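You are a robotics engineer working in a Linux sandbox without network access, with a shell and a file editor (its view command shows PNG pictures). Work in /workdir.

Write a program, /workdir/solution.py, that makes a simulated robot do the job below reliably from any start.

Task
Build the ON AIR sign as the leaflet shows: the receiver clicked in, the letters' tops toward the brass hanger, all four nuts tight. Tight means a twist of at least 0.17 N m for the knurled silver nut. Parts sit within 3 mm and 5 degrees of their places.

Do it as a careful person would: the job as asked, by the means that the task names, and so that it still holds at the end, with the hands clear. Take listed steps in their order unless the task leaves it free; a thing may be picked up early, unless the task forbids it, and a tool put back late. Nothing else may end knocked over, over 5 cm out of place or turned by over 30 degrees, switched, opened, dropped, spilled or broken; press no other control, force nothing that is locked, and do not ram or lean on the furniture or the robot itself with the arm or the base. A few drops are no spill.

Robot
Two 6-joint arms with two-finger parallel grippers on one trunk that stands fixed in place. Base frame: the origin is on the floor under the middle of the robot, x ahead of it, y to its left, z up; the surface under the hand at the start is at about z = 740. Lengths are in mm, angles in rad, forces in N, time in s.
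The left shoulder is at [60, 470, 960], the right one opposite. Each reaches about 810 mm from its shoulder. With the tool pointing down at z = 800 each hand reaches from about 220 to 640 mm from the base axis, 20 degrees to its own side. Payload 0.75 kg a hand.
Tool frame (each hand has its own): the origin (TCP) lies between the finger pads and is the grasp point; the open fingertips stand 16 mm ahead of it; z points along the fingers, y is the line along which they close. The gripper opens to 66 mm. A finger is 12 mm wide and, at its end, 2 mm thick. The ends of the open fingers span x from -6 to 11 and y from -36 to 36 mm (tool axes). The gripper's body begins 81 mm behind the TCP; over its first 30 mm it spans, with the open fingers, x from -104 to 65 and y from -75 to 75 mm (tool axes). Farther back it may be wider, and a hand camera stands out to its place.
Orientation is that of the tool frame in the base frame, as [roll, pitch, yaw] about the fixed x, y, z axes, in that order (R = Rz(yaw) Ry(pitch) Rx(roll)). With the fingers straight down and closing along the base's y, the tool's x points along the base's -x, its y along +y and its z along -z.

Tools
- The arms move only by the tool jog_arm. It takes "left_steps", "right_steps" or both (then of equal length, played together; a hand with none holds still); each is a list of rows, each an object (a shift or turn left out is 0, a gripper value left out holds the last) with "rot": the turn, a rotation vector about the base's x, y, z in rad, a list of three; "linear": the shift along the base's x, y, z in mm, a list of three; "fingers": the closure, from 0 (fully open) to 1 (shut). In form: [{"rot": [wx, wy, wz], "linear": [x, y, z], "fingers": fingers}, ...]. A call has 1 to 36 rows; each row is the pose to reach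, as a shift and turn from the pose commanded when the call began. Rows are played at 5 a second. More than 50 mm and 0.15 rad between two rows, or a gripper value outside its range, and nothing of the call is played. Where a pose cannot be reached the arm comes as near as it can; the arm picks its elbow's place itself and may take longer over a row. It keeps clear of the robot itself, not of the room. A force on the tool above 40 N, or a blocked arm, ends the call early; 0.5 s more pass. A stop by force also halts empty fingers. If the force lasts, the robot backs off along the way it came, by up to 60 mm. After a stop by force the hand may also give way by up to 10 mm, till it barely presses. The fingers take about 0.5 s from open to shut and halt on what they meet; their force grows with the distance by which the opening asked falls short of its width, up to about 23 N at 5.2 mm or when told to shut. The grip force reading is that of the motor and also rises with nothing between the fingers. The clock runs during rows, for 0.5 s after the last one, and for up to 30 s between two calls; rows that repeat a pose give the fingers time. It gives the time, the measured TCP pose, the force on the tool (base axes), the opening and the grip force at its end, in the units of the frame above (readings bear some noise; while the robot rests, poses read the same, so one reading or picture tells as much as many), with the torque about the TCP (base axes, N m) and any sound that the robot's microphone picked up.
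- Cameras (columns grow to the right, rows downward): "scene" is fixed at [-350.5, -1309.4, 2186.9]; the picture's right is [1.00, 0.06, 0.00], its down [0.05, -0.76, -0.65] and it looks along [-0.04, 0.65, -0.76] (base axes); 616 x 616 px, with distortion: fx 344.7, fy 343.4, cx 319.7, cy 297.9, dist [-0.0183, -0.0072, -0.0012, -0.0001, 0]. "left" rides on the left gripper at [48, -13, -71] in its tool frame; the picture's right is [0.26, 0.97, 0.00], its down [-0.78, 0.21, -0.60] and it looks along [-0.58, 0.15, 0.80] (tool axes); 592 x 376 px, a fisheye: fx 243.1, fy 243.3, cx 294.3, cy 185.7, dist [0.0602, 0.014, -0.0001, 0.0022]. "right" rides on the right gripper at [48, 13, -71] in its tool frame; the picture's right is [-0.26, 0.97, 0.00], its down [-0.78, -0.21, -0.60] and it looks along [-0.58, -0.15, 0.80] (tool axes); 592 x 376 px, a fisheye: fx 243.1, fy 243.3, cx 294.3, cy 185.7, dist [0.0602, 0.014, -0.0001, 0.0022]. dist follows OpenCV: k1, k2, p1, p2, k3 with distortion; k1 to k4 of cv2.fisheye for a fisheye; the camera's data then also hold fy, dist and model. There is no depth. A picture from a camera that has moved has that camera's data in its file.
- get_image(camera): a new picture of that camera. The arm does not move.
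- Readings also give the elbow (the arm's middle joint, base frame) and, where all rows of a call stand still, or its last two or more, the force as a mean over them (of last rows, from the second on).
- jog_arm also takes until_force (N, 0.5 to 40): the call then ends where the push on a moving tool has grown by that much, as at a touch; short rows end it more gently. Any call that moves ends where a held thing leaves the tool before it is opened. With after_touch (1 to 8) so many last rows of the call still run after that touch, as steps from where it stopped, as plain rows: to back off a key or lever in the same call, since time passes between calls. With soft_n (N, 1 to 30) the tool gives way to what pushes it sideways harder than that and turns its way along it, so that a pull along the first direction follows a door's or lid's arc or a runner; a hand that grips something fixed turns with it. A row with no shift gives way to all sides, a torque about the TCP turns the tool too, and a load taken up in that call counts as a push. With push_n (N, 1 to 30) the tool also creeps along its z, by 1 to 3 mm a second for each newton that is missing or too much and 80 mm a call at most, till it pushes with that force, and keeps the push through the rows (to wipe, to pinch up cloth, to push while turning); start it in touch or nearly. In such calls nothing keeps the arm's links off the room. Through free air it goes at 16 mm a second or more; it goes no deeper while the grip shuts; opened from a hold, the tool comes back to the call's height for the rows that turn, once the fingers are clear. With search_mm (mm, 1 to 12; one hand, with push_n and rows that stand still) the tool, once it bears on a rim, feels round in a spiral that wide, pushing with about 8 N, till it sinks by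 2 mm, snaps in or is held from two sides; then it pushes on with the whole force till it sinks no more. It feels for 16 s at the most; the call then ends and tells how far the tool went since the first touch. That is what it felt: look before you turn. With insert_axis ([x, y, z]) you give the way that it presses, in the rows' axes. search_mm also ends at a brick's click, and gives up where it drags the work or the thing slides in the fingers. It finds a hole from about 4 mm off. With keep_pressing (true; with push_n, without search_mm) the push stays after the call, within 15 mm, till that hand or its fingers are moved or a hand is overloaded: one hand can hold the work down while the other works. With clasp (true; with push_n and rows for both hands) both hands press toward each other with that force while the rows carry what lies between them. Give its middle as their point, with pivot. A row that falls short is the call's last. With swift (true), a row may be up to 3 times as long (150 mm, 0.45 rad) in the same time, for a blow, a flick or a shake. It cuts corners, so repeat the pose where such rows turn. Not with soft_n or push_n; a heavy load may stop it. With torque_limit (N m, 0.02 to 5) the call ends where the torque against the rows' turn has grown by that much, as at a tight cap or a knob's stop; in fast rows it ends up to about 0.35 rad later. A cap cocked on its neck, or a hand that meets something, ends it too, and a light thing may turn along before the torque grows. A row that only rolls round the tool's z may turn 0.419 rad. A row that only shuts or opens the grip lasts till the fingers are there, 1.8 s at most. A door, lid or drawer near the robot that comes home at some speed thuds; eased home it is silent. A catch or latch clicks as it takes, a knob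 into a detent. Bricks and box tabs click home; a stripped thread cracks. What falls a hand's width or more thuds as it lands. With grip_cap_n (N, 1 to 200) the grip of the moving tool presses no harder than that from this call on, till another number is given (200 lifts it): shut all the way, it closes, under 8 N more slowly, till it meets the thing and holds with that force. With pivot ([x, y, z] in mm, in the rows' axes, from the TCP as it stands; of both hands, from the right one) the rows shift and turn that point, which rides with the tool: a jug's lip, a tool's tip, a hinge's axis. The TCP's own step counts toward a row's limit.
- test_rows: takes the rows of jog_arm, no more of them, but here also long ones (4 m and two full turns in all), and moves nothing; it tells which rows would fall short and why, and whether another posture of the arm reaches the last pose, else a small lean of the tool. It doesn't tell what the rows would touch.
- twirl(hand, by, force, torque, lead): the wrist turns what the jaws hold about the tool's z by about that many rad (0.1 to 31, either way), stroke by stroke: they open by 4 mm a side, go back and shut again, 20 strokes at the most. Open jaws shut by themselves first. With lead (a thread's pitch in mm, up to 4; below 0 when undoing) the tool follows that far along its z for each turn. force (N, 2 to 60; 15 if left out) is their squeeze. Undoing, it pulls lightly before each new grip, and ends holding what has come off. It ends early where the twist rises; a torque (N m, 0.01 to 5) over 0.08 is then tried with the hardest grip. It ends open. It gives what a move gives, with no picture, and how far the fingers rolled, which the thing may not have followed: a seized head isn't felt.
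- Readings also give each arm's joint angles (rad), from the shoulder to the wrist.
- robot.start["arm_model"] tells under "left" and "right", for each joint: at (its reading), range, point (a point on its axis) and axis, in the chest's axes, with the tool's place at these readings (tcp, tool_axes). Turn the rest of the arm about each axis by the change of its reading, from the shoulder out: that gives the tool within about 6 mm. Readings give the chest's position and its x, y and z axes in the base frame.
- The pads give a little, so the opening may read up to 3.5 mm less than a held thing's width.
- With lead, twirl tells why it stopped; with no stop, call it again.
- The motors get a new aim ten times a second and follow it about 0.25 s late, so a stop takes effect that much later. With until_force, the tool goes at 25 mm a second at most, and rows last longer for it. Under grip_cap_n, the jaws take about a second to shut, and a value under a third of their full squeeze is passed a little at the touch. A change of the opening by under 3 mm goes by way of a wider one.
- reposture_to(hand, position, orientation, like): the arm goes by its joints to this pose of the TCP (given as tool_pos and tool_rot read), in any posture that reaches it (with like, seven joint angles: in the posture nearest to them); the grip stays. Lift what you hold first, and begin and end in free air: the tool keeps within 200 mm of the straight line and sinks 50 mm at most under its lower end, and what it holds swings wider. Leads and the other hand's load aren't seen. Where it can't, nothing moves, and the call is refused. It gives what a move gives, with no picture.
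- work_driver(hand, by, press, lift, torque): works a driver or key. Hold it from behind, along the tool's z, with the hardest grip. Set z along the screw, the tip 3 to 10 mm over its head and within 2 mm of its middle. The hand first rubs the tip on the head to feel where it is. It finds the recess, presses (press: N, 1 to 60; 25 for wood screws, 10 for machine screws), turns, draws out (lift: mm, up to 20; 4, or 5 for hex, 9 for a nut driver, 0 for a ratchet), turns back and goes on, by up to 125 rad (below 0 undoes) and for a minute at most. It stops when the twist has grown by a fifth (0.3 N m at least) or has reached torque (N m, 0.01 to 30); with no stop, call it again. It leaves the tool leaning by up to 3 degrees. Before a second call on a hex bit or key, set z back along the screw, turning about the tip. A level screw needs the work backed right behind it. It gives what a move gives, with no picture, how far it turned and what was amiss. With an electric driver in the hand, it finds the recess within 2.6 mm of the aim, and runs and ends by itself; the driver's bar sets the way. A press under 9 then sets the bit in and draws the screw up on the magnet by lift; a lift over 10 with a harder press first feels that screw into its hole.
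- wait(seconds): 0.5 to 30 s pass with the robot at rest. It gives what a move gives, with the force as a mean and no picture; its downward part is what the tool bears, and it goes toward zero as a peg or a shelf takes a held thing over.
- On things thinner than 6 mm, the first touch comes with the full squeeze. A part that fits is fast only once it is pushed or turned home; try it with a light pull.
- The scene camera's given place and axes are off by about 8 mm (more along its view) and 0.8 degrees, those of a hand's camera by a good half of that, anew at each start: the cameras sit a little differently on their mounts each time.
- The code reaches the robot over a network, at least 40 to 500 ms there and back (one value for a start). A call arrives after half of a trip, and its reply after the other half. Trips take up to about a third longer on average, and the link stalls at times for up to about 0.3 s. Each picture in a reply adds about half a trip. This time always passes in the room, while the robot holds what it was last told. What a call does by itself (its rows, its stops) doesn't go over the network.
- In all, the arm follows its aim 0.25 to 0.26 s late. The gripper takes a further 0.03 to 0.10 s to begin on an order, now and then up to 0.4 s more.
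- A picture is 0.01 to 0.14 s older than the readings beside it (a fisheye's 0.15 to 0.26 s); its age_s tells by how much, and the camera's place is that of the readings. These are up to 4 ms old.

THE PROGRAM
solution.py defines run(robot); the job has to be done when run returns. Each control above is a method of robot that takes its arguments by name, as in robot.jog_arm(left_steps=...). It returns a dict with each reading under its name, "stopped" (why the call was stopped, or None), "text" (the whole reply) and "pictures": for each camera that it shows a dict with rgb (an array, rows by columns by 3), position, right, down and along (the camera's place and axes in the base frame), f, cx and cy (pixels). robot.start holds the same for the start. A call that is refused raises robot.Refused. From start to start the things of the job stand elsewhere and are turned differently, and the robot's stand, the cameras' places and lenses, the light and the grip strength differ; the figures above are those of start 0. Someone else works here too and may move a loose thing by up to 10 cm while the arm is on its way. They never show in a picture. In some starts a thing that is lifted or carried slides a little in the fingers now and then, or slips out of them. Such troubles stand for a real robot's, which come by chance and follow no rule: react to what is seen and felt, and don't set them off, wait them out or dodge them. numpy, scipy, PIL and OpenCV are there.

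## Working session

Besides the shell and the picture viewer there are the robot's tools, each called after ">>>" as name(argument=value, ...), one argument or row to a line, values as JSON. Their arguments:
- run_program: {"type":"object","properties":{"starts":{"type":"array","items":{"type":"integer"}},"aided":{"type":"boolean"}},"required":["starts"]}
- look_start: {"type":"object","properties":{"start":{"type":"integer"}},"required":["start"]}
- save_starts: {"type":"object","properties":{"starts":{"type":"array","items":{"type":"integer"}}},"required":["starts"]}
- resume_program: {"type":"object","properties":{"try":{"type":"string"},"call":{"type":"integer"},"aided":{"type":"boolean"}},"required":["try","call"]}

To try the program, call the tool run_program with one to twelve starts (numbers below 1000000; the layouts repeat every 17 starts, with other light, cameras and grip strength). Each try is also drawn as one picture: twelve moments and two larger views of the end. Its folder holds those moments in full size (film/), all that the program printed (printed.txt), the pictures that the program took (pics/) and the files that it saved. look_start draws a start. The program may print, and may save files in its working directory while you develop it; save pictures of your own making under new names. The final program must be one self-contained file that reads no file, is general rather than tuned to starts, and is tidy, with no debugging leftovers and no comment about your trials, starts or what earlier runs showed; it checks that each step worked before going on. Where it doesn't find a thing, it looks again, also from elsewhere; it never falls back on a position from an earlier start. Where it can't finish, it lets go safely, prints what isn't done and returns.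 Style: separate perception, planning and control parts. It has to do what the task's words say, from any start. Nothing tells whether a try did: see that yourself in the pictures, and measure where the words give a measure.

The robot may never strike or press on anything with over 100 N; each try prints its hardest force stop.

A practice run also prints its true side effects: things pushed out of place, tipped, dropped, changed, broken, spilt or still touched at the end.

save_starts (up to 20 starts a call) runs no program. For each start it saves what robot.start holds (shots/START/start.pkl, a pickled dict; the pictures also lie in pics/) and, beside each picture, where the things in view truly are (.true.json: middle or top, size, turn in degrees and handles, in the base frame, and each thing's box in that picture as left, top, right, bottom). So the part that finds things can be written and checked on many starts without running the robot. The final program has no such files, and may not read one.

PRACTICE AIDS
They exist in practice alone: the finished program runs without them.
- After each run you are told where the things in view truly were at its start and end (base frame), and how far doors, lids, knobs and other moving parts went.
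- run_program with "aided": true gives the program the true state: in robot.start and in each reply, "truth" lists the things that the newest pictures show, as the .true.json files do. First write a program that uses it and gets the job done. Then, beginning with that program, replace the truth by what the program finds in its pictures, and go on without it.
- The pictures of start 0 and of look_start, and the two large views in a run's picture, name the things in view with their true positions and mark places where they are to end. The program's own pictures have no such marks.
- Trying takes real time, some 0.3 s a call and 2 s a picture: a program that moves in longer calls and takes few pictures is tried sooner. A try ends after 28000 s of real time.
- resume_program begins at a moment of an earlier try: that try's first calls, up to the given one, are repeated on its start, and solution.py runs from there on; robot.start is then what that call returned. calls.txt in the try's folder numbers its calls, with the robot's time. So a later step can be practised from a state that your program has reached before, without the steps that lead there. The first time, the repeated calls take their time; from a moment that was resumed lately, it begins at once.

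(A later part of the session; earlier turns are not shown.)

```bash
cd /workdir && ls && wc -l src/*.py && cat build.sh
```

```text
an2.py
ba2.py
ba3.py
ba4.py
board.py
board2.py
build.sh
cal.py
data.py
dv.py
edge.py
explib.py
fing.py
frame.py
jm.py
kin.py
lay.py
lg.py
old
pics
runs
shots
solution.py
src
start0
t1.py
t10.py
t11.py
t12.py
t13.py
t14.py
t15.py
t16.py
t17.py
t18.py
t19.py
t2.py
t20.py
t21.py
t22.py
t23.py
t24.py
t25.py
t26.py
t27.py
t28.py
t29.py
t3.py
t30.py
t31.py
t32.py
t33.py
t34.py
t35.py
t36.py
t4.py
t5.py
t6.py
t7.py
t8.py
t9.py
tb.py
tmp
toy.py
tt.py
view.py
x1.py
x2.py
x3.py
x4.py
x5.py
x6.py
   162 src/a_geometry.py
    72 src/b_kit.py
   369 src/c_edges.py
    75 src/d_calib.py
    89 src/dev.py
   267 src/e_find.py
   214 src/f_scene.py
   406 src/g_plan.py
   216 src/h_control.py
   210 src/i_handling.py
   283 src/j_job.py
  2363 total
#!/bin/bash
# ./build.sh [RUN CALL [extra.py]] -> dev build with recorder (optionally with a snapshot for resume_program)
cd /workdir; cat src/[a-z]_*.py src/dev.py > solution.py
if [ -n "$1" ]; then python - "$1" "$2" <<'P'
import pickle,sys,zlib,base64
S=pickle.load(open(f'runs/{sys.argv[1]}/snaps.pkl','rb'))
open('solution.py','a').write('\nRESUME = %r\n'%base64.b64encode(zlib.compress(pickle.dumps(S[int(sys.argv[2])],protocol=4))).decode())
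P
fi
[ -n "$3" ] && cat $3 >> solution.py
python -c "import ast;ast.parse(open('solution.py').read())"; python -m pyflakes solution.py 2>/dev/null | grep -v "REC\|BUILDER"; true
```

```bash
cd /workdir && cat src/a_geometry.py src/b_kit.py
```

```text
"""Builds the ON AIR sign.

Parts of this file: geometry and the kit's measures, perception, planning, control, the job.
Lengths are in mm, angles in rad. A pose is a 4 x 4 matrix; a step is six numbers, a shift and
a rotation vector in the pose's own axes.
"""
import functools
import itertools
from dataclasses import dataclass, field, replace

import cv2
import numpy as np
from scipy.spatial import cKDTree
from scipy.spatial.transform import Rotation

# =====================================================================================
# Geometry
# =====================================================================================

HANDS = ("left", "right")
UP = np.array([0.0, 0.0, 1.0])
norm = np.linalg.norm


def rot(vector):
    return cv2.Rodrigues(np.array(vector, float))[0]


def rotvec(matrix):
    return Rotation.from_matrix(matrix).as_rotvec()


def rot_x(angle):
    return rot([angle, 0, 0])


def rot_y(angle):
    return rot([0, angle, 0])


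def rot_z(angle):
    return rot([0, 0, angle])


def pose(position=(0, 0, 0), axes=None):
    result = np.eye(4)
    result[:3, 3] = position
    if axes is not None:
        result[:3, :3] = axes
    return result


def level_pose(xy, z, yaw=0.0):
    return pose([xy[0], xy[1], z], rot_z(yaw))


def inverse(a):
    return pose(-a[:3, :3].T @ a[:3, 3], a[:3, :3].T)


def stepped(a, step):
    return a @ pose(step[:3], rot(step[3:]))


def step_between(a, b):
    change = inverse(a) @ b
    return np.r_[change[:3, 3], rotvec(change[:3, :3])]


def raised(a, height):
    return pose([0, 0, height]) @ a


def blend(a, b, share):
    return stepped(a, share * step_between(a, b))


def carry(a, points):
    return np.asarray(points, float) @ a[:3, :3].T + a[:3, 3]


def adjoint(a):
    """Turns a step in the axes of `a` into the same motion in the axes that `a` is given in."""
    axes = a[:3, :3]
    return np.block([[axes, np.cross(a[:3, 3], axes.T).T], [np.zeros((3, 3)), axes]])


def yaw_of(a):
    return float(np.arctan2(a[1, 0], a[0, 0]))


def lean_of(a):
    return float(np.arccos(np.clip(abs(a[2, 2]), 0, 1)))


def wrapped(angle, period=2 * np.pi):
    return (angle + period / 2) % period - period / 2


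def spread(shift, height, lean, yaw):
    """Covariance of a step, from its standard deviations."""
    return np.diag(np.square([shift, shift, height, lean, lean, yaw]))


class Kinematics:
    """One arm as its motors see it: joint angles to the tool's pose and back."""

    UPPER_ARM, FOREARM, HAND = np.array([60.0, 0.0, 300.0]), 300.0, 199.7
    TOOL_AXES = np.array([[0.0, 0, 1], [0, 1, 0], [-1, 0, 0]])
    LOW = np.array([-3.0, -1.75, 0.45, -3.0, -1.75, -2.95])
    HIGH = np.array([3.0, 1.18, 3.0, 3.0, 2.12, 2.95])

    def __init__(self, hand):
        self.sign = -1 if hand == "left" else 1
        self.shoulder = np.array([60.0, -470.0 * self.sign, 960.0])

    def forward(self, q):
        axes = rot_z(self.sign * q[0]) @ rot_y(q[1])
        elbow = self.shoulder + axes @ self.UPPER_ARM
        axes = axes @ rot_y(q[2] - np.pi / 2)
        wrist = elbow + self.FOREARM * axes[:, 0]
        axes = axes @ rot_x(self.sign * q[3]) @ rot_y(q[4]) @ rot_x(self.sign * q[5])
        return pose(wrist + self.HAND * axes[:, 0], axes @ self.TOOL_AXES)

    def backward(self, tool):
        """Joint angles with the elbow up, or None where the wrist is out of reach."""
        wrist = tool[:3, 3] - self.HAND * tool[:3, 2] - self.shoulder
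        far, upper, fore = norm(wrist), norm(self.UPPER_ARM), self.FOREARM
        if not 50 < far < upper + fore:
            return None
        heading = np.arctan2(wrist[1], wrist[0])
        kink = np.arctan2(self.UPPER_ARM[0], self.UPPER_ARM[2])
        rise = np.arcsin(wrist[2] / far) + np.arccos((upper**2 + far**2 - fore**2) / (2 * upper * far))
        shoulder = np.pi / 2 - kink - rise
        elbow = np.pi + kink - np.arccos((upper**2 + fore**2 - far**2) / (2 * upper * fore))
        rest = (rot_z(heading) @ rot_y(shoulder + elbow - np.pi / 2)).T @ tool[:3, :3] @ self.TOOL_AXES.T
        return np.array([self.sign * heading, shoulder, elbow,
                         self.sign * np.arctan2(rest[1, 0], -rest[2, 0]),
                         np.arccos(np.clip(rest[0, 0], -1, 1)),
                         self.sign * np.arctan2(rest[0, 1], rest[0, 2])])

    def slopes(self, q, point):
        """How a point on the tool shifts, and the tool turns about the vertical, with each joint."""
        here = self.forward(q)
        moved = [self.forward(q + 1e-5 * unit) for unit in np.eye(6)]
        return np.array([np.r_[carry(there, point) - carry(here, point), rotvec(there[:3, :3] @ here[:3, :3].T)[2]]
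                         for there in moved]).T / 1e-5

    def roll_room(self, q):
        """How far the wrist can still turn clockwise, and anticlockwise, as seen from behind the tool."""
        return self.HIGH[5] - self.sign * q[5], self.sign * q[5] - self.LOW[5]

    def allows(self, q):
        return q is not None and bool(np.all(q > self.LOW) and np.all(q < self.HIGH)) \
            and q[4] > 0.3 and abs(q[3]) < 1.5


def tool_pose(position, yaw=0.0, lean=0.0):
    """Fingers down with the camera looking along `yaw`, then leaning that way by `lean`."""
    return pose(position, rot_z(yaw) @ rot_y(-lean) @ np.diag([-1.0, 1.0, -1.0]))


# =====================================================================================
# The kit. A thing's own frame has its origin in the middle of its top face; the board's
# +y points to the hanger, the plate's +y to the tops of the letters.
# =====================================================================================

TABLE, TABLE_EDGE = 740.0, 200.0
PANEL = (100.0, 75.0)
HANGER = (14.0, 12.0), (0.0, 87.0)
WINDOW = (72.0, 47.0)
SHEET = 5.0
STUDS = np.array([[84.0, 59.0], [-84.0, 59.0], [-84.0, -59.0], [84.0, -59.0]])
STUD_RADIUS, STUD_HEIGHT = 3.0, 55.0
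SOCKET_AT, SOCKET_OUTER, SOCKET_INNER, SOCKET_HEIGHT = (0.0, -18.0), (25.6, 15.6), (22.8, 12.8), 6.0
RECEIVER = (22.0, 12.0)
HEIGHT = {"board": 14.0, "receiver": 17.0, "long": 25.0, "short": 14.0, "nut": 14.0, "frame": SHEET, "plate": SHEET}
RADIUS = {"long": 9.5, "short": 9.3, "nut": 12.5, "receiver": 25.0}
FACE_RADIUS = {"long": 9.55, "short": 9.3, "nut": 11.6}
BORE = {"long": 3.4, "short": 3.4, "frame": 3.5}
ROUND, PANELS = ("long", "short", "nut"), ("frame", "plate")
NAMES = {"board": "back board", "receiver": "receiver", "long": "long silver spacer", "frame": "gold frame",
         "short": "short black spacer", "plate": "lettered plate", "nut": "knurled nut"}
# The height of each part's top face over the board's, once it is in its place.
SEAT = {"receiver": 17.0, "long": 25.0, "frame": 30.0, "short": 44.0, "plate": 49.0, "nut": 63.0}
# How far each part goes down from meeting the studs' tips, or the socket's rim, to its place.
ENTRY = {kind: (SOCKET_HEIGHT if kind == "receiver" else STUD_HEIGHT) - SEAT[kind] + HEIGHT[kind] for kind in SEAT}

# The wooden H that the frame or the plate comes on: its bars' half sizes and middles.
REST_BARS = [((7, 80), (55, 0)), ((7, 80), (-55, 0)), ((55, 7), (0, 0))]
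REST_HEIGHT = 14.0

LETTER_RADIUS, LETTER_AXIS, LETTER_FOOT = 2.85, 10.0, 1.7
LETTER_STROKES = [(-42.9, 22.9, -42.9, 42.0), (-10.9, 22.9, -10.9, 42.0), (-35.3, 50.0, -17.3, 50.0),
                  (11.0, 4.9, 11.0, 53.0), (43.1, 4.9, 43.1, 53.0), (18.6, 48.9, 35.6, 8.8),
                  (-59.6, -51.8, -44.2, -7.4), (-22.1, -52.4, -37.3, -8.1), (-48.3, -38.8, -31.3, -38.8),
                  (0.0, -52.1, 0.0, -5.1), (24.0, -52.1, 24.0, -5.1), (28.8, -7.9, 41.8, -7.9),
                  (28.8, -30.0, 41.8, -29.6), (40.3, -36.6, 53.1, -51.9)]
LETTER_BOWS = [(-26.9, 24.7, 16.6, 200, 340), (42.0, -18.9, 10.7, -80, 80)]

# The fingers in tool axes, as (x, distance outward from half the opening, z).
FINGERTIP = 16.35
FINGER_HULLS = [
    [(-1.1, 0, 16.3), (9, 0, 16.3), (-0.5, 2, 16.3), (9, 2, 16.3), (-26.5, 7.3, -54), (20, 5.8, -40),
     (20, 27, -40), (-20, 27, -50), (20, 7.6, -58), (-24, 7.8, -59)],
    [(19, 5.8, -38), (19, 27, -38), (25, 6.5, -45), (25, 28, -45), (28.5, 7, -53), (28.5, 29, -53),
     (26, 8, -61), (26, 30, -61), (10, 7, -55), (10, 28, -55)],
    [(-26, 7.3, -55), (23, 7.5, -58), (23, 31, -58), (-26, 30, -55), (-20, 8, -70), (23, 8, -72),
     (23, 32, -72), (-20, 30, -70)]]
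GRIPPER_BOXES = [((-104, -75, -111), (65, 75, -81)), ((28, -36, -85), (66, 36, -62))]
OPEN = 66.0


def mouths(kind):
    """The points on a part's underside at which it meets the studs or the socket."""
    places = STUDS if kind in PANELS else np.zeros((1, 2))
    return np.c_[places, np.full(len(places), -HEIGHT[kind])]


def letter_spine(pitch):
    """Points along the middle of the letters, and the direction of the stroke at each."""
    points, along = [], []
    for stroke in LETTER_STROKES:
        a, b = np.array(stroke[:2]), np.array(stroke[2:])
        count = int(norm(b - a) / pitch)
        points.append(a + (np.arange(count)[:, None] + 0.5) / count * (b - a))
        along.append(np.tile((b - a) / norm(b - a), (count, 1)))
    for x, y, radius, first, last in LETTER_BOWS:
        angle = np.radians(np.linspace(first, last, int(35 / pitch)))
        points.append(np.c_[x + radius * np.cos(angle), y + radius * np.sin(angle)])
        along.append(np.c_[-np.sin(angle), np.cos(angle)])
    return np.vstack(points), np.vstack(along)
```

```bash
cd /workdir && cat src/h_control.py
```

```text
# =====================================================================================
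# Control
# =====================================================================================

class Trouble(Exception):
    """A step did not work out."""


@dataclass
class Slack:
    """How far a tool may be from its goal."""
    shift: float
    height: float
    lean: float
    yaw: float


class Arms:
    """Moves the arms in true poses, making up for their calibrated errors and their joints' friction."""

    def __init__(self, robot, calibration):
        self.robot, self.calibration = robot, calibration
        self.q, self.reading, self.sounds, self._blind = {}, None, "", {}
        # What the readings don't tell: how far the joints trail their commands, and which way each tool
        # is commanded to point (with the number of readings that this rests on).
        self.lag = {hand: np.zeros(6) for hand in HANDS}
        self.axis = {hand: (-UP, 5) for hand in HANDS}
        self._read(robot.start)
        self.nominal_mount = {hand: inverse(calibration.kinematics[hand].forward(self.q[hand]))
                              @ self._camera_pose(robot.start["pictures"][hand]) for hand in HANDS}
        calibration.mount = dict(self.nominal_mount)

    @staticmethod
    def _camera_pose(picture):
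        axes = Rotation.from_matrix(np.c_[picture["right"], picture["down"], picture["along"]]).as_matrix()
        return pose(picture["position"], axes)

    def _read(self, reply):
        self.reading = reply
        self.sounds += str(reply.get("heard") or "")
        for hand in HANDS:
            axes = Rotation.from_euler("xyz", reply[hand + "_tool_rot"]).as_matrix()
            q = self.calibration.kinematics[hand].backward(pose(reply[hand + "_tool_pos"], axes))
            self.q[hand] = np.delete(reply[hand + "_joint angles"], 2) if q is None else q
        return reply

    def tool(self, hand):
        return self.calibration.tool(hand, self.q[hand])

    def gap(self, hand):
        return self.reading[hand + "_finger_gap"]

    def look(self, hand):
        picture = self.robot.get_image(camera=hand)["pictures"][hand]
        q = self.calibration.kinematics[hand].backward(self._camera_pose(picture) @ inverse(self.nominal_mount[hand]))
        self.q[hand] = self.q[hand] if q is None else q
        image = cv2.GaussianBlur(np.asarray(picture["rgb"], np.float32), (0, 0), 0.7)
        return self.prepare(View(hand, self.q[hand], self.gap(hand), Lens(picture), image))

    def prepare(self, view):
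        mount = self.calibration.mount[view.hand]
        key = (round(view.gap), mount.tobytes())
        if key not in self._blind:
            self._blind[key] = view.lens.blind(mount, view.gap)
        view.blind = self._blind[key]
        view.wood = table_colour(view, self.calibration.camera(view))
        return view

    def _sag(self, hand, q):
        """How far the joints' commands lie from their readings by gravity, and by friction on top of that."""
        kinematics = self.calibration.kinematics[hand]
        reach = norm((carry(kinematics.forward(q), -kinematics.HAND * UP) - kinematics.shoulder)[:2]) / 500
        return (np.array([0.0, 0.005 - 0.0256 * reach, -0.013, -0.001, 0.004, 0.005]),
                np.array([0.0035, 0.0139 * reach - 0.001, 0.0075, 0.0025, 0.0025, 0.0048]))

    def _commanded(self, hand, q, lag=0.0):
        return self.calibration.kinematics[hand].forward(q + self._sag(hand, q)[0] + lag)

    def _jog(self, hand, rows, opening=None, **options):
        """Plays rows. A stop is a trouble unless one of the options asks for it."""
        if opening is not None:
            rows = [dict(row, fingers=float(np.clip(1 - opening / OPEN, 0, 1))) for row in rows]
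        before, lag, (axis, count) = self.q[hand], self.lag[hand], self.axis[hand]
        try:
            reply = self._read(self.robot.jog_arm(**{hand + "_steps": rows}, **options))
        except self.robot.Refused as refusal:
            raise Trouble(f"a move was refused: {refusal}") from refusal
        q = self.q[hand]
        if reply["stopped"] or "push_n" in options:
            self.lag[hand] = np.zeros(6) if reply["stopped"] else -self._sag(hand, q)[0]
            self.axis[hand] = self._commanded(hand, q, self.lag[hand])[:3, 2], 1
        else:
            self.lag[hand] = np.clip(lag + before - q, np.minimum(lag, 0), np.maximum(lag, 0))
            axis = count * rot(rows[-1].get("rot", np.zeros(3))) @ axis + self._commanded(hand, q)[:3, 2]
            self.axis[hand] = axis / norm(axis), count + 1
        trace_jog(self, hand, options, reply)
        if reply["stopped"] and not options:
            raise Trouble(f"the {hand} arm stopped: {reply['stopped']}")
        return reply

    def _play(self, hand, aims, opening, trust):
        """Aims the joints at these readings, a row each. `trust`: the share of a miss that is taken for lag."""
        origin = self._commanded(hand, self.q[hand], self.lag[hand])
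        commands = [self._commanded(hand, q) for q in aims]
        first = step_between(origin, commands[0])
        if norm(first[:3]) > 40 or norm(first[3:]) > 0.12:
            commands.insert(0, blend(origin, commands[0], 0.5))
        self._jog(hand, [{"linear": (command[:3, 3] - origin[:3, 3]).tolist(),
                          "rot": rotvec(command[:3, :3] @ origin[:3, :3].T).tolist()} for command in commands], opening)
        self.lag[hand] = trust * np.clip(aims[-1] - self.q[hand], -0.06, 0.06)

    def _through(self, hand, targets, opening=None, trust=0.5):
        """Leads each joint by its friction while it moves, and leaves it unloaded at the end."""
        aims, previous, lead = [], self.q[hand], np.zeros(6)
        for q in targets:
            moving = np.abs(q - previous) > 0.0007
            lead = np.where(moving, np.sign(q - previous), lead)
            previous = np.where(moving, q, previous)
            aims.append(q + lead * self._sag(hand, q)[1])
        aims += [aims[-1], aims[-1], targets[-1]]
        while aims:
            count = 30 if len(aims) > 35 else 35
            batch, aims = aims[:count], aims[count:]
            self._play(hand, batch, opening, 1.0 if aims else trust)

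    def follow(self, hand, path, pace, opening=None):
        """Moves along these tool poses, `pace` mm a row at the most."""
        lengths = [max(norm(step[:3]), norm(step[3:]) * 320, 1e-6) for step in map(step_between, path, path[1:])]
        marks = np.r_[0, np.cumsum(lengths)]
        count = int(np.ceil(marks[-1] / pace))
        strides = np.r_[0.35, 0.8, np.ones(count - 2), 0.8, 0.35, 0.1] if count > 2 else np.ones(count)
        targets = []
        for mark in np.cumsum(strides) / strides.sum() * marks[-1]:
            i = min(np.searchsorted(marks, mark) - 1, len(lengths) - 1)
            targets.append(self.calibration.joints(hand, blend(path[i], path[i + 1], (mark - marks[i]) / lengths[i])))
        if any(q is None for q in targets):
            raise Trouble("a pose was out of reach")
        self._through(hand, targets, opening)
        trace("moved", hand, path[-1][:3, 3], "by", float(marks[-1]), "miss", self.tool(hand)[:3, 3] - path[-1][:3, 3], np.degrees(step_between(path[-1], self.tool(hand))[3:]))

    def move(self, hand, goal, pace=20.0, opening=None):
        self.follow(hand, [self.tool(hand), goal], pace, opening)

    def rise(self, hand, height, pace=12.0):
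        self.move(hand, raised(self.tool(hand), height), pace)

    def _corrections(self, hand, goal, point, slack):
        """The joint changes that bring a point on the tool to its place; joints that are near enough rest."""
        q, aim = self.q[hand], self.calibration.joints(hand, goal)
        if aim is None:
            raise Trouble("a pose was out of reach")
        slopes = self.calibration.kinematics[hand].slopes(q, point)
        change = np.where(np.abs(aim - q) > slack.lean, aim - q, 0.0)
        free = [0, 1, 2, 5]
        change[free] = 0
        miss = np.r_[carry(goal, point) - carry(self.tool(hand), point), rotvec(goal[:3, :3] @ self.tool(hand)[:3, :3].T)[2]]
        change[free] = np.linalg.solve(slopes[:, free], miss - slopes @ change)
        if abs(change[5]) < slack.yaw:
            change[5] = 0
            change[:3] = np.linalg.solve(slopes[:3, :3], miss[:3] - slopes[:3, 3:] @ change[3:])
        dip = slopes[:3, 1] / norm(slopes[:3, 1])
        if abs(change[0]) * norm(slopes[:3, 0]) < slack.shift:
            change[0] = 0
        if abs(change[2]) * norm(np.cross(slopes[:3, 2], dip)) < slack.shift:
            change[2] = 0
        change[1] = (miss[2] - np.delete(slopes[2] * change, 1).sum()) / slopes[2, 1]
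        if abs(change[1] * slopes[2, 1]) < slack.height:
            change[1] = 0
        return change

    def settle(self, hand, goal, slack, point=(0, 0, 0), tries=6):
        """Nudges the joints one by one till the tool is there. Gives the number of nudges."""
        for nudges in range(tries):
            change, before = self._corrections(hand, goal, point, slack), self.q[hand]
            if not change.any():
                return nudges
            self._through(hand, [before + change * share for share in (0.6, 1.0)])
            trace("nudge", 1000 * change, 1000 * (self.q[hand] - before), carry(self.tool(hand), point) - carry(goal, point))
        return tries

    def dip_line(self, hand, point):
        """The way that a point on the tool goes for each mm that the shoulder alone lowers it."""
        slope = self.calibration.kinematics[hand].slopes(self.q[hand], point)[:3, 1]
        return slope / -slope[2]

    def dip(self, hand, depth, point):
        """Lowers the tool by the shoulder joint alone, which keeps it to its line within a fraction of a mm."""
        slope = self.calibration.kinematics[hand].slopes(self.q[hand], point)[2, 1]
        change = -depth / slope * np.eye(6)[1]
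        self._through(hand, [self.q[hand] + share * change for share in np.linspace(0.1, 1, 5)], trust=1.0)

    def set_opening(self, hand, opening):
        self._jog(hand, [{}] * 3, opening)

    def press(self, hand, force):
        """Presses along the fingers with this force."""
        self._jog(hand, [{}] * 8, push_n=force)

    def feel_in(self, hand, width):
        """Presses down and feels round for the hole."""
        self._jog(hand, [{}] * 3, push_n=9, search_mm=width, insert_axis=[0, 0, -1])

    def roll_room(self, hand):
        return self.calibration.kinematics[hand].roll_room(self.q[hand])

    def spin(self, hand, angle, opening, pace=0.4, limit=None):
        """Sets the opening, then turns the tool clockwise about its own axis. Tells whether it met the twist `limit`."""
        turns = np.linspace(0, angle, int(abs(angle) / pace) + 2)[1:]
        rows = [{}] * 2 + [{"rot": (wrapped(turn) * self.axis[hand][0]).tolist()} for turn in turns]
        return bool(self._jog(hand, rows, opening, **({"torque_limit": limit} if limit else {}))["stopped"])

    def twist(self, hand):
        """The twist with which the held thing resists a clockwise turn, in N m."""
        return -float(np.dot(self.reading[hand + "_moment"], self.tool(hand)[:3, 2]))
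```

```bash
cd /workdir && cat src/j_job.py
```

```text
# =====================================================================================
# The job
# =====================================================================================

class Builder(Handler):
    """Builds the sign in the leaflet's order, one checked step after another."""

    ORDER = [(kind, stud) for kind in ("receiver", "long", "frame", "short", "plate", "nut")
             for stud in (range(4) if kind in ROUND else [None])]
    MOST_STEPS, MOST_SETBACKS = 110, 20
    # While a nut is turned: the opening between strokes, and the fingertips' height over the seated nut's top.
    NUT_OPENING, NUT_TIPS = 31.0, -8.0

    def __init__(self, robot):
        super().__init__(robot)
        self.sited, self.searches = False, 0

    # ----- the board

    def slide_board(self, goal):
        grasp, arms = self.planner.board_grasp(goal), self.arms
        if grasp is None:
            raise Trouble("the back board can't be taken hold of")
        hand = grasp.hand
        trace("SLIDE", hand, goal[:3, 3], lean_of(grasp.grip), grasp.width)
        self.travel(hand, raised(self.calibration.board() @ grasp.grip, 40 if self.scene.has("plate") else 80), OPEN)
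        arms.move(hand, raised(self.sight(hand, insist=True) @ grasp.grip, 22), opening=grasp.opening)
        hold = self.sight(hand, insist=True) @ grasp.grip
        arms.move(hand, hold, 8)
        arms.settle(hand, raised(hold, -0.5), Slack(1.5, 1.0, 0.02, 0.03), tries=3)
        board = self.sight(hand)
        self.close_on(grasp, "board")
        held = inverse(arms.tool(hand)) @ board
        try:
            arms.move(hand, goal @ inverse(held), 7)
        finally:
            self.calibration.set_board(arms.tool(hand) @ held, 6, 0.1)
        self.leave(hand)

    def bring_board(self):
        """Slides the board to where the arms reach all of it, after moving aside what lies in its way."""
        goal = self.planner.site()
        if goal is None:
            raise Trouble("no place was found for the back board")
        sweep = self.planner.sweep(goal)
        for _ in range(10):
            parts = self.planner.in_the_way(sweep)
            if not parts:
                self.slide_board(goal)
                self.sited = True
                return
            if not any(self.shift(part, sweep) for part in parts):
                break
        raise Trouble("the way for the back board can't be cleared")

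    def leave(self, hand):
        """Lets go of the sign and sees where that has got to."""
        self.withdraw(hand)
        self.arms.set_opening(hand, OPEN)
        self.sight(hand, insist=True)

    # ----- fitting

    def depths(self, hand, seat):
        """How deep the load is over its studs or in its socket, at each mouth, and how far it is to the side."""
        load, board = self.load[hand], self.sight(hand)
        off = carry(inverse(board) @ self.arms.tool(hand) @ load.pose, mouths(load.kind)) - carry(seat, mouths(load.kind))
        trace("depths", ENTRY[load.kind] - off[:, 2], "aside", (off @ (seat @ inverse(load.pose))[:3, :3])[:, :2].ravel(), "F", self.arms.reading[hand + "_wrist_force"])
        return ENTRY[load.kind] - off[:, 2], norm(off[:, :2], axis=1).max()

    def aim(self, hand, seat):
        """Brings the load to 3 mm above its studs or socket, on the line that a dip will follow. Gives its height."""
        load, arms = self.load[hand], self.arms
        mouth = raised(seat, ENTRY[load.kind])
        slack = Slack(0.5, 1.5, 0.012, 0.03 if load.kind in ROUND else 0.01 if load.kind == "receiver" else 0.004)
        for _ in range(4):
            board = self.sight(hand)
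            point = carry(load.pose, -HEIGHT[load.kind] * UP)
            goal = pose(-3 * arms.dip_line(hand, point)) @ board @ mouth @ inverse(load.pose)
            if arms.settle(hand, goal, slack, point, tries=3) == 0:
                break
        height = (arms.tool(hand) @ load.pose)[2, 3] - (board @ mouth)[2, 3]
        trace_aim(self, hand, board @ mouth, height, point, _)
        return height

    def introduce(self, hand, seat):
        """Gets the load started on its studs or in its socket; a nut only onto its stud's tip."""
        load, arms = self.load[hand], self.arms
        mouth = raised(seat, ENTRY[load.kind])
        self.travel(hand, self.calibration.board() @ raised(mouth, 20) @ inverse(load.pose))
        for attempt in range(5):
            board = self.sight(hand, insist=True)
            if has_slid(load.kind, load.pose, load.grasp.grip):
                raise Trouble(f"the {NAMES[load.kind]} has slid in the fingers")
            arms.move(hand, board @ raised(mouth, 5) @ inverse(load.pose), 10)
            arms.dip(hand, self.aim(hand, seat) + 7, carry(load.pose, -HEIGHT[load.kind] * UP))
            depths, aside = self.depths(hand, seat)
            if load.kind == "nut":
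                if aside < 1.5 and depths[0] > -1.5:
                    return
            else:
                if depths.min() < 2.5:
                    arms.feel_in(hand, 3 + attempt // 2)
                    depths, aside = self.depths(hand, seat)
                if depths.min() > 2.5 and aside < 3:
                    return
            arms.rise(hand, max(depths.max(), 0) + 10, 6)
        raise Trouble(f"the {NAMES[load.kind]} would not go into its place")

    def lower(self, hand, seat):
        load = self.load[hand]
        for _ in range(3):
            self.arms.move(hand, self.calibration.board() @ raised(seat, -1.5) @ inverse(load.pose), 6)
            if self.depths(hand, seat)[0].min() > ENTRY[load.kind] - 4:
                return
        raise Trouble(f"the {NAMES[load.kind]} stuck on its way down")

    def start_nut(self, hand, seat):
        """Turns the held nut onto its stud, and off again unless it runs true."""
        arms, room = self.arms, self.arms.roll_room(hand)[0]
        bound = arms.spin(hand, room, 0, 0.25, limit=0.15)
        depths, aside = self.depths(hand, seat)
        if bound or aside > 2.5 or depths[0] > 5:
            ahead, back = arms.roll_room(hand)
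            arms.spin(hand, -min(room - ahead + 1, back), 0, 0.25)
            raise Trouble("the nut did not take on its stud")

    def tighten(self, hand, stud):
        """Runs the nut between the fingers down, stroke by stroke, till it withstands a last slow twist."""
        arms = self.arms
        height = self.calibration.board()[2, 3] + SEAT["nut"] + self.NUT_TIPS + FINGERTIP
        for _ in range(12):
            arms.spin(hand, -arms.roll_room(hand)[1], self.NUT_OPENING)
            if abs(arms.tool(hand)[2, 3] - height) > 2:
                arms.dip(hand, arms.tool(hand)[2, 3] - height, FINGERTIP * UP)
            stopped = arms.spin(hand, arms.roll_room(hand)[0], 0, limit=0.2)
            trace("stroke", _, stopped, arms.roll_room(hand)[1], arms.tool(hand)[:3, 3], arms.twist(hand), arms.gap(hand))
            if arms.gap(hand) < RADIUS["nut"]:
                self.scene.fitted.discard(("nut", stud))
                self.scene.unsure.append(arms.tool(hand)[:2, 3])
                raise Trouble("the nut came off its stud")
            if stopped or arms.twist(hand) > 0.25:
                arms.spin(hand, min(0.0, arms.roll_room(hand)[0] - 1.2), self.NUT_OPENING)
                stopped = arms.spin(hand, 1.2, 0, 0.08, limit=0.3)
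                trace("proof", stopped, arms.roll_room(hand)[1], arms.twist(hand))
                if stopped or arms.twist(hand) > 0.27:
                    return
        raise Trouble("the nut would not get tight")

    def click_in(self, hand):
        for force in (14, 19):
            if "snap" not in self.arms.sounds:
                self.arms.press(hand, force)
        if "snap" not in self.arms.sounds:
            raise Trouble("the receiver did not click")

    def fasten(self, hand, kind, stud):
        if kind == "receiver":
            self.click_in(hand)
        elif kind == "nut":
            self.tighten(hand, stud)
        self.scene.fastened.add((kind, stud))
        self.leave(hand)
        trace_seated(self, hand, kind, stud)

    def fit(self, thing, grasp, stud=None):
        hand, kind = grasp.hand, thing.kind
        self.take(thing, grasp)
        seat = self.planner.seat_for(hand, self.load[hand], stud)
        if seat is None:
            raise Trouble(f"the place of the {NAMES[kind]} is out of reach")
        trace("FIT", kind, stud, hand, self.planner.distance(hand, carry(self.calibration.board(), seat[:3, 3])))
        self.introduce(hand, seat)
        if kind == "nut":
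            self.start_nut(hand, seat)
        elif kind != "receiver":
            self.lower(hand, seat)
        self.load[hand] = None
        self.scene.fitted.add((kind, stud))
        self.fasten(hand, kind, stud)

    def return_to(self, kind, stud):
        """Comes back to a part that is in its place but not yet fast: round a nut, or on top of the receiver."""
        arms = self.arms
        hand, tool = self.planner.reach_for(kind, stud, self.NUT_TIPS if kind == "nut" else 0.0)
        if tool is None:
            raise Trouble(f"the {NAMES[kind]} is out of reach")
        self.travel(hand, self.calibration.board() @ raised(tool, 45), OPEN)
        arms.move(hand, self.sight(hand, insist=True) @ raised(tool, 18), 10, self.NUT_OPENING + 3 if kind == "nut" else 0)
        point = FINGERTIP * UP
        above = pose(-16 * arms.dip_line(hand, point)) @ self.sight(hand) @ tool
        arms.settle(hand, above, Slack(0.8, 1.5, 0.012, 0.1), point)
        arms.dip(hand, 16, point)
        self.fasten(hand, kind, stud)

    # ----- the order of things

    def search(self, kind):
        """For want of a thing to take: looks where a panel lay, moves what hinders or hides it, or looks all over."""
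        scene = self.scene
        if scene.uncovered:
            return self.look_again(scene.uncovered.pop())
        for part in scene.loose(kind):
            if any(self.shift(thing, disc_mask(part.xy, 90)) for thing in self.planner.hindrances(part)):
                return
        self.searches += 1
        plate = scene.panels.get("plate")
        if kind == "short" and plate and self.searches % 2 and self.shift(plate, hull_mask(corners(plate.pose, PANEL))):
            return
        take_stock(scene, self.look_over_table(), self.calibration)
        if not scene.loose(kind) and kind not in scene.panels:
            raise Trouble(f"no {NAMES[kind]} was found")

    def fit_panel(self, kind):
        panel = self.scene.panels.get(kind)
        grasp = panel and self.planner.panel_grasp(panel)
        if grasp:
            self.fit(panel, grasp)
        elif panel is None:
            self.search(kind)
        elif not self.shift(panel):
            raise Trouble(f"the {NAMES[kind]} is out of reach")

    def fit_part(self, kind, studs):
        choice = self.planner.next_part(kind, studs)
        if choice is not None:
            self.fit(*choice)
        elif not any(self.shift(part, taker=self.planner.hands_for(kind, studs[0])[0]) for part in self.scene.loose(kind)):
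            self.search(kind)

    def undone(self):
        return [entry for entry in self.ORDER if entry not in self.scene.fastened]

    def advance(self):
        """Takes the next step."""
        kind = self.undone()[0][0]
        studs = [stud for other, stud in self.undone() if other == kind]
        slack = [stud for stud in studs if self.scene.has(kind, stud)]
        trace("STEP", kind, studs, "t", float(self.arms.reading["t"]))
        if self.scene.bare is None:
            self.survey()
        elif not self.planner.board_in_reach(575 if self.sited else 535):
            self.bring_board()
        elif slack:
            self.return_to(kind, slack[0])
        elif kind in PANELS:
            self.fit_panel(kind)
        else:
            self.fit_part(kind, studs)

    def build(self):
        setbacks, shaken = 0, False
        for _ in range(self.MOST_STEPS):
            if not self.undone() or setbacks == self.MOST_SETBACKS:
                break
            try:
                if shaken:
                    self.recover()
                    shaken = False
                self.advance()
            except Trouble as trouble:
                print("Setback:", trouble)
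                trace("SETBACK", trouble, "t", float(self.arms.reading["t"]))
                setbacks, shaken = setbacks + 1, True

    def stand_clear(self):
        """Lets go of everything and takes the hands away."""
        for _ in range(3):
            try:
                self.free_hands()
                for hand in HANDS:
                    self.park(hand)
                return
            except Trouble as trouble:
                print("Setback:", trouble)


def run(robot):
    builder = Builder(robot)
    builder.build()
    builder.stand_clear()
    left = [NAMES[kind] for kind, _ in builder.undone()]
    print("Not done: " + ", ".join(left) if left else "The sign is built.")
```

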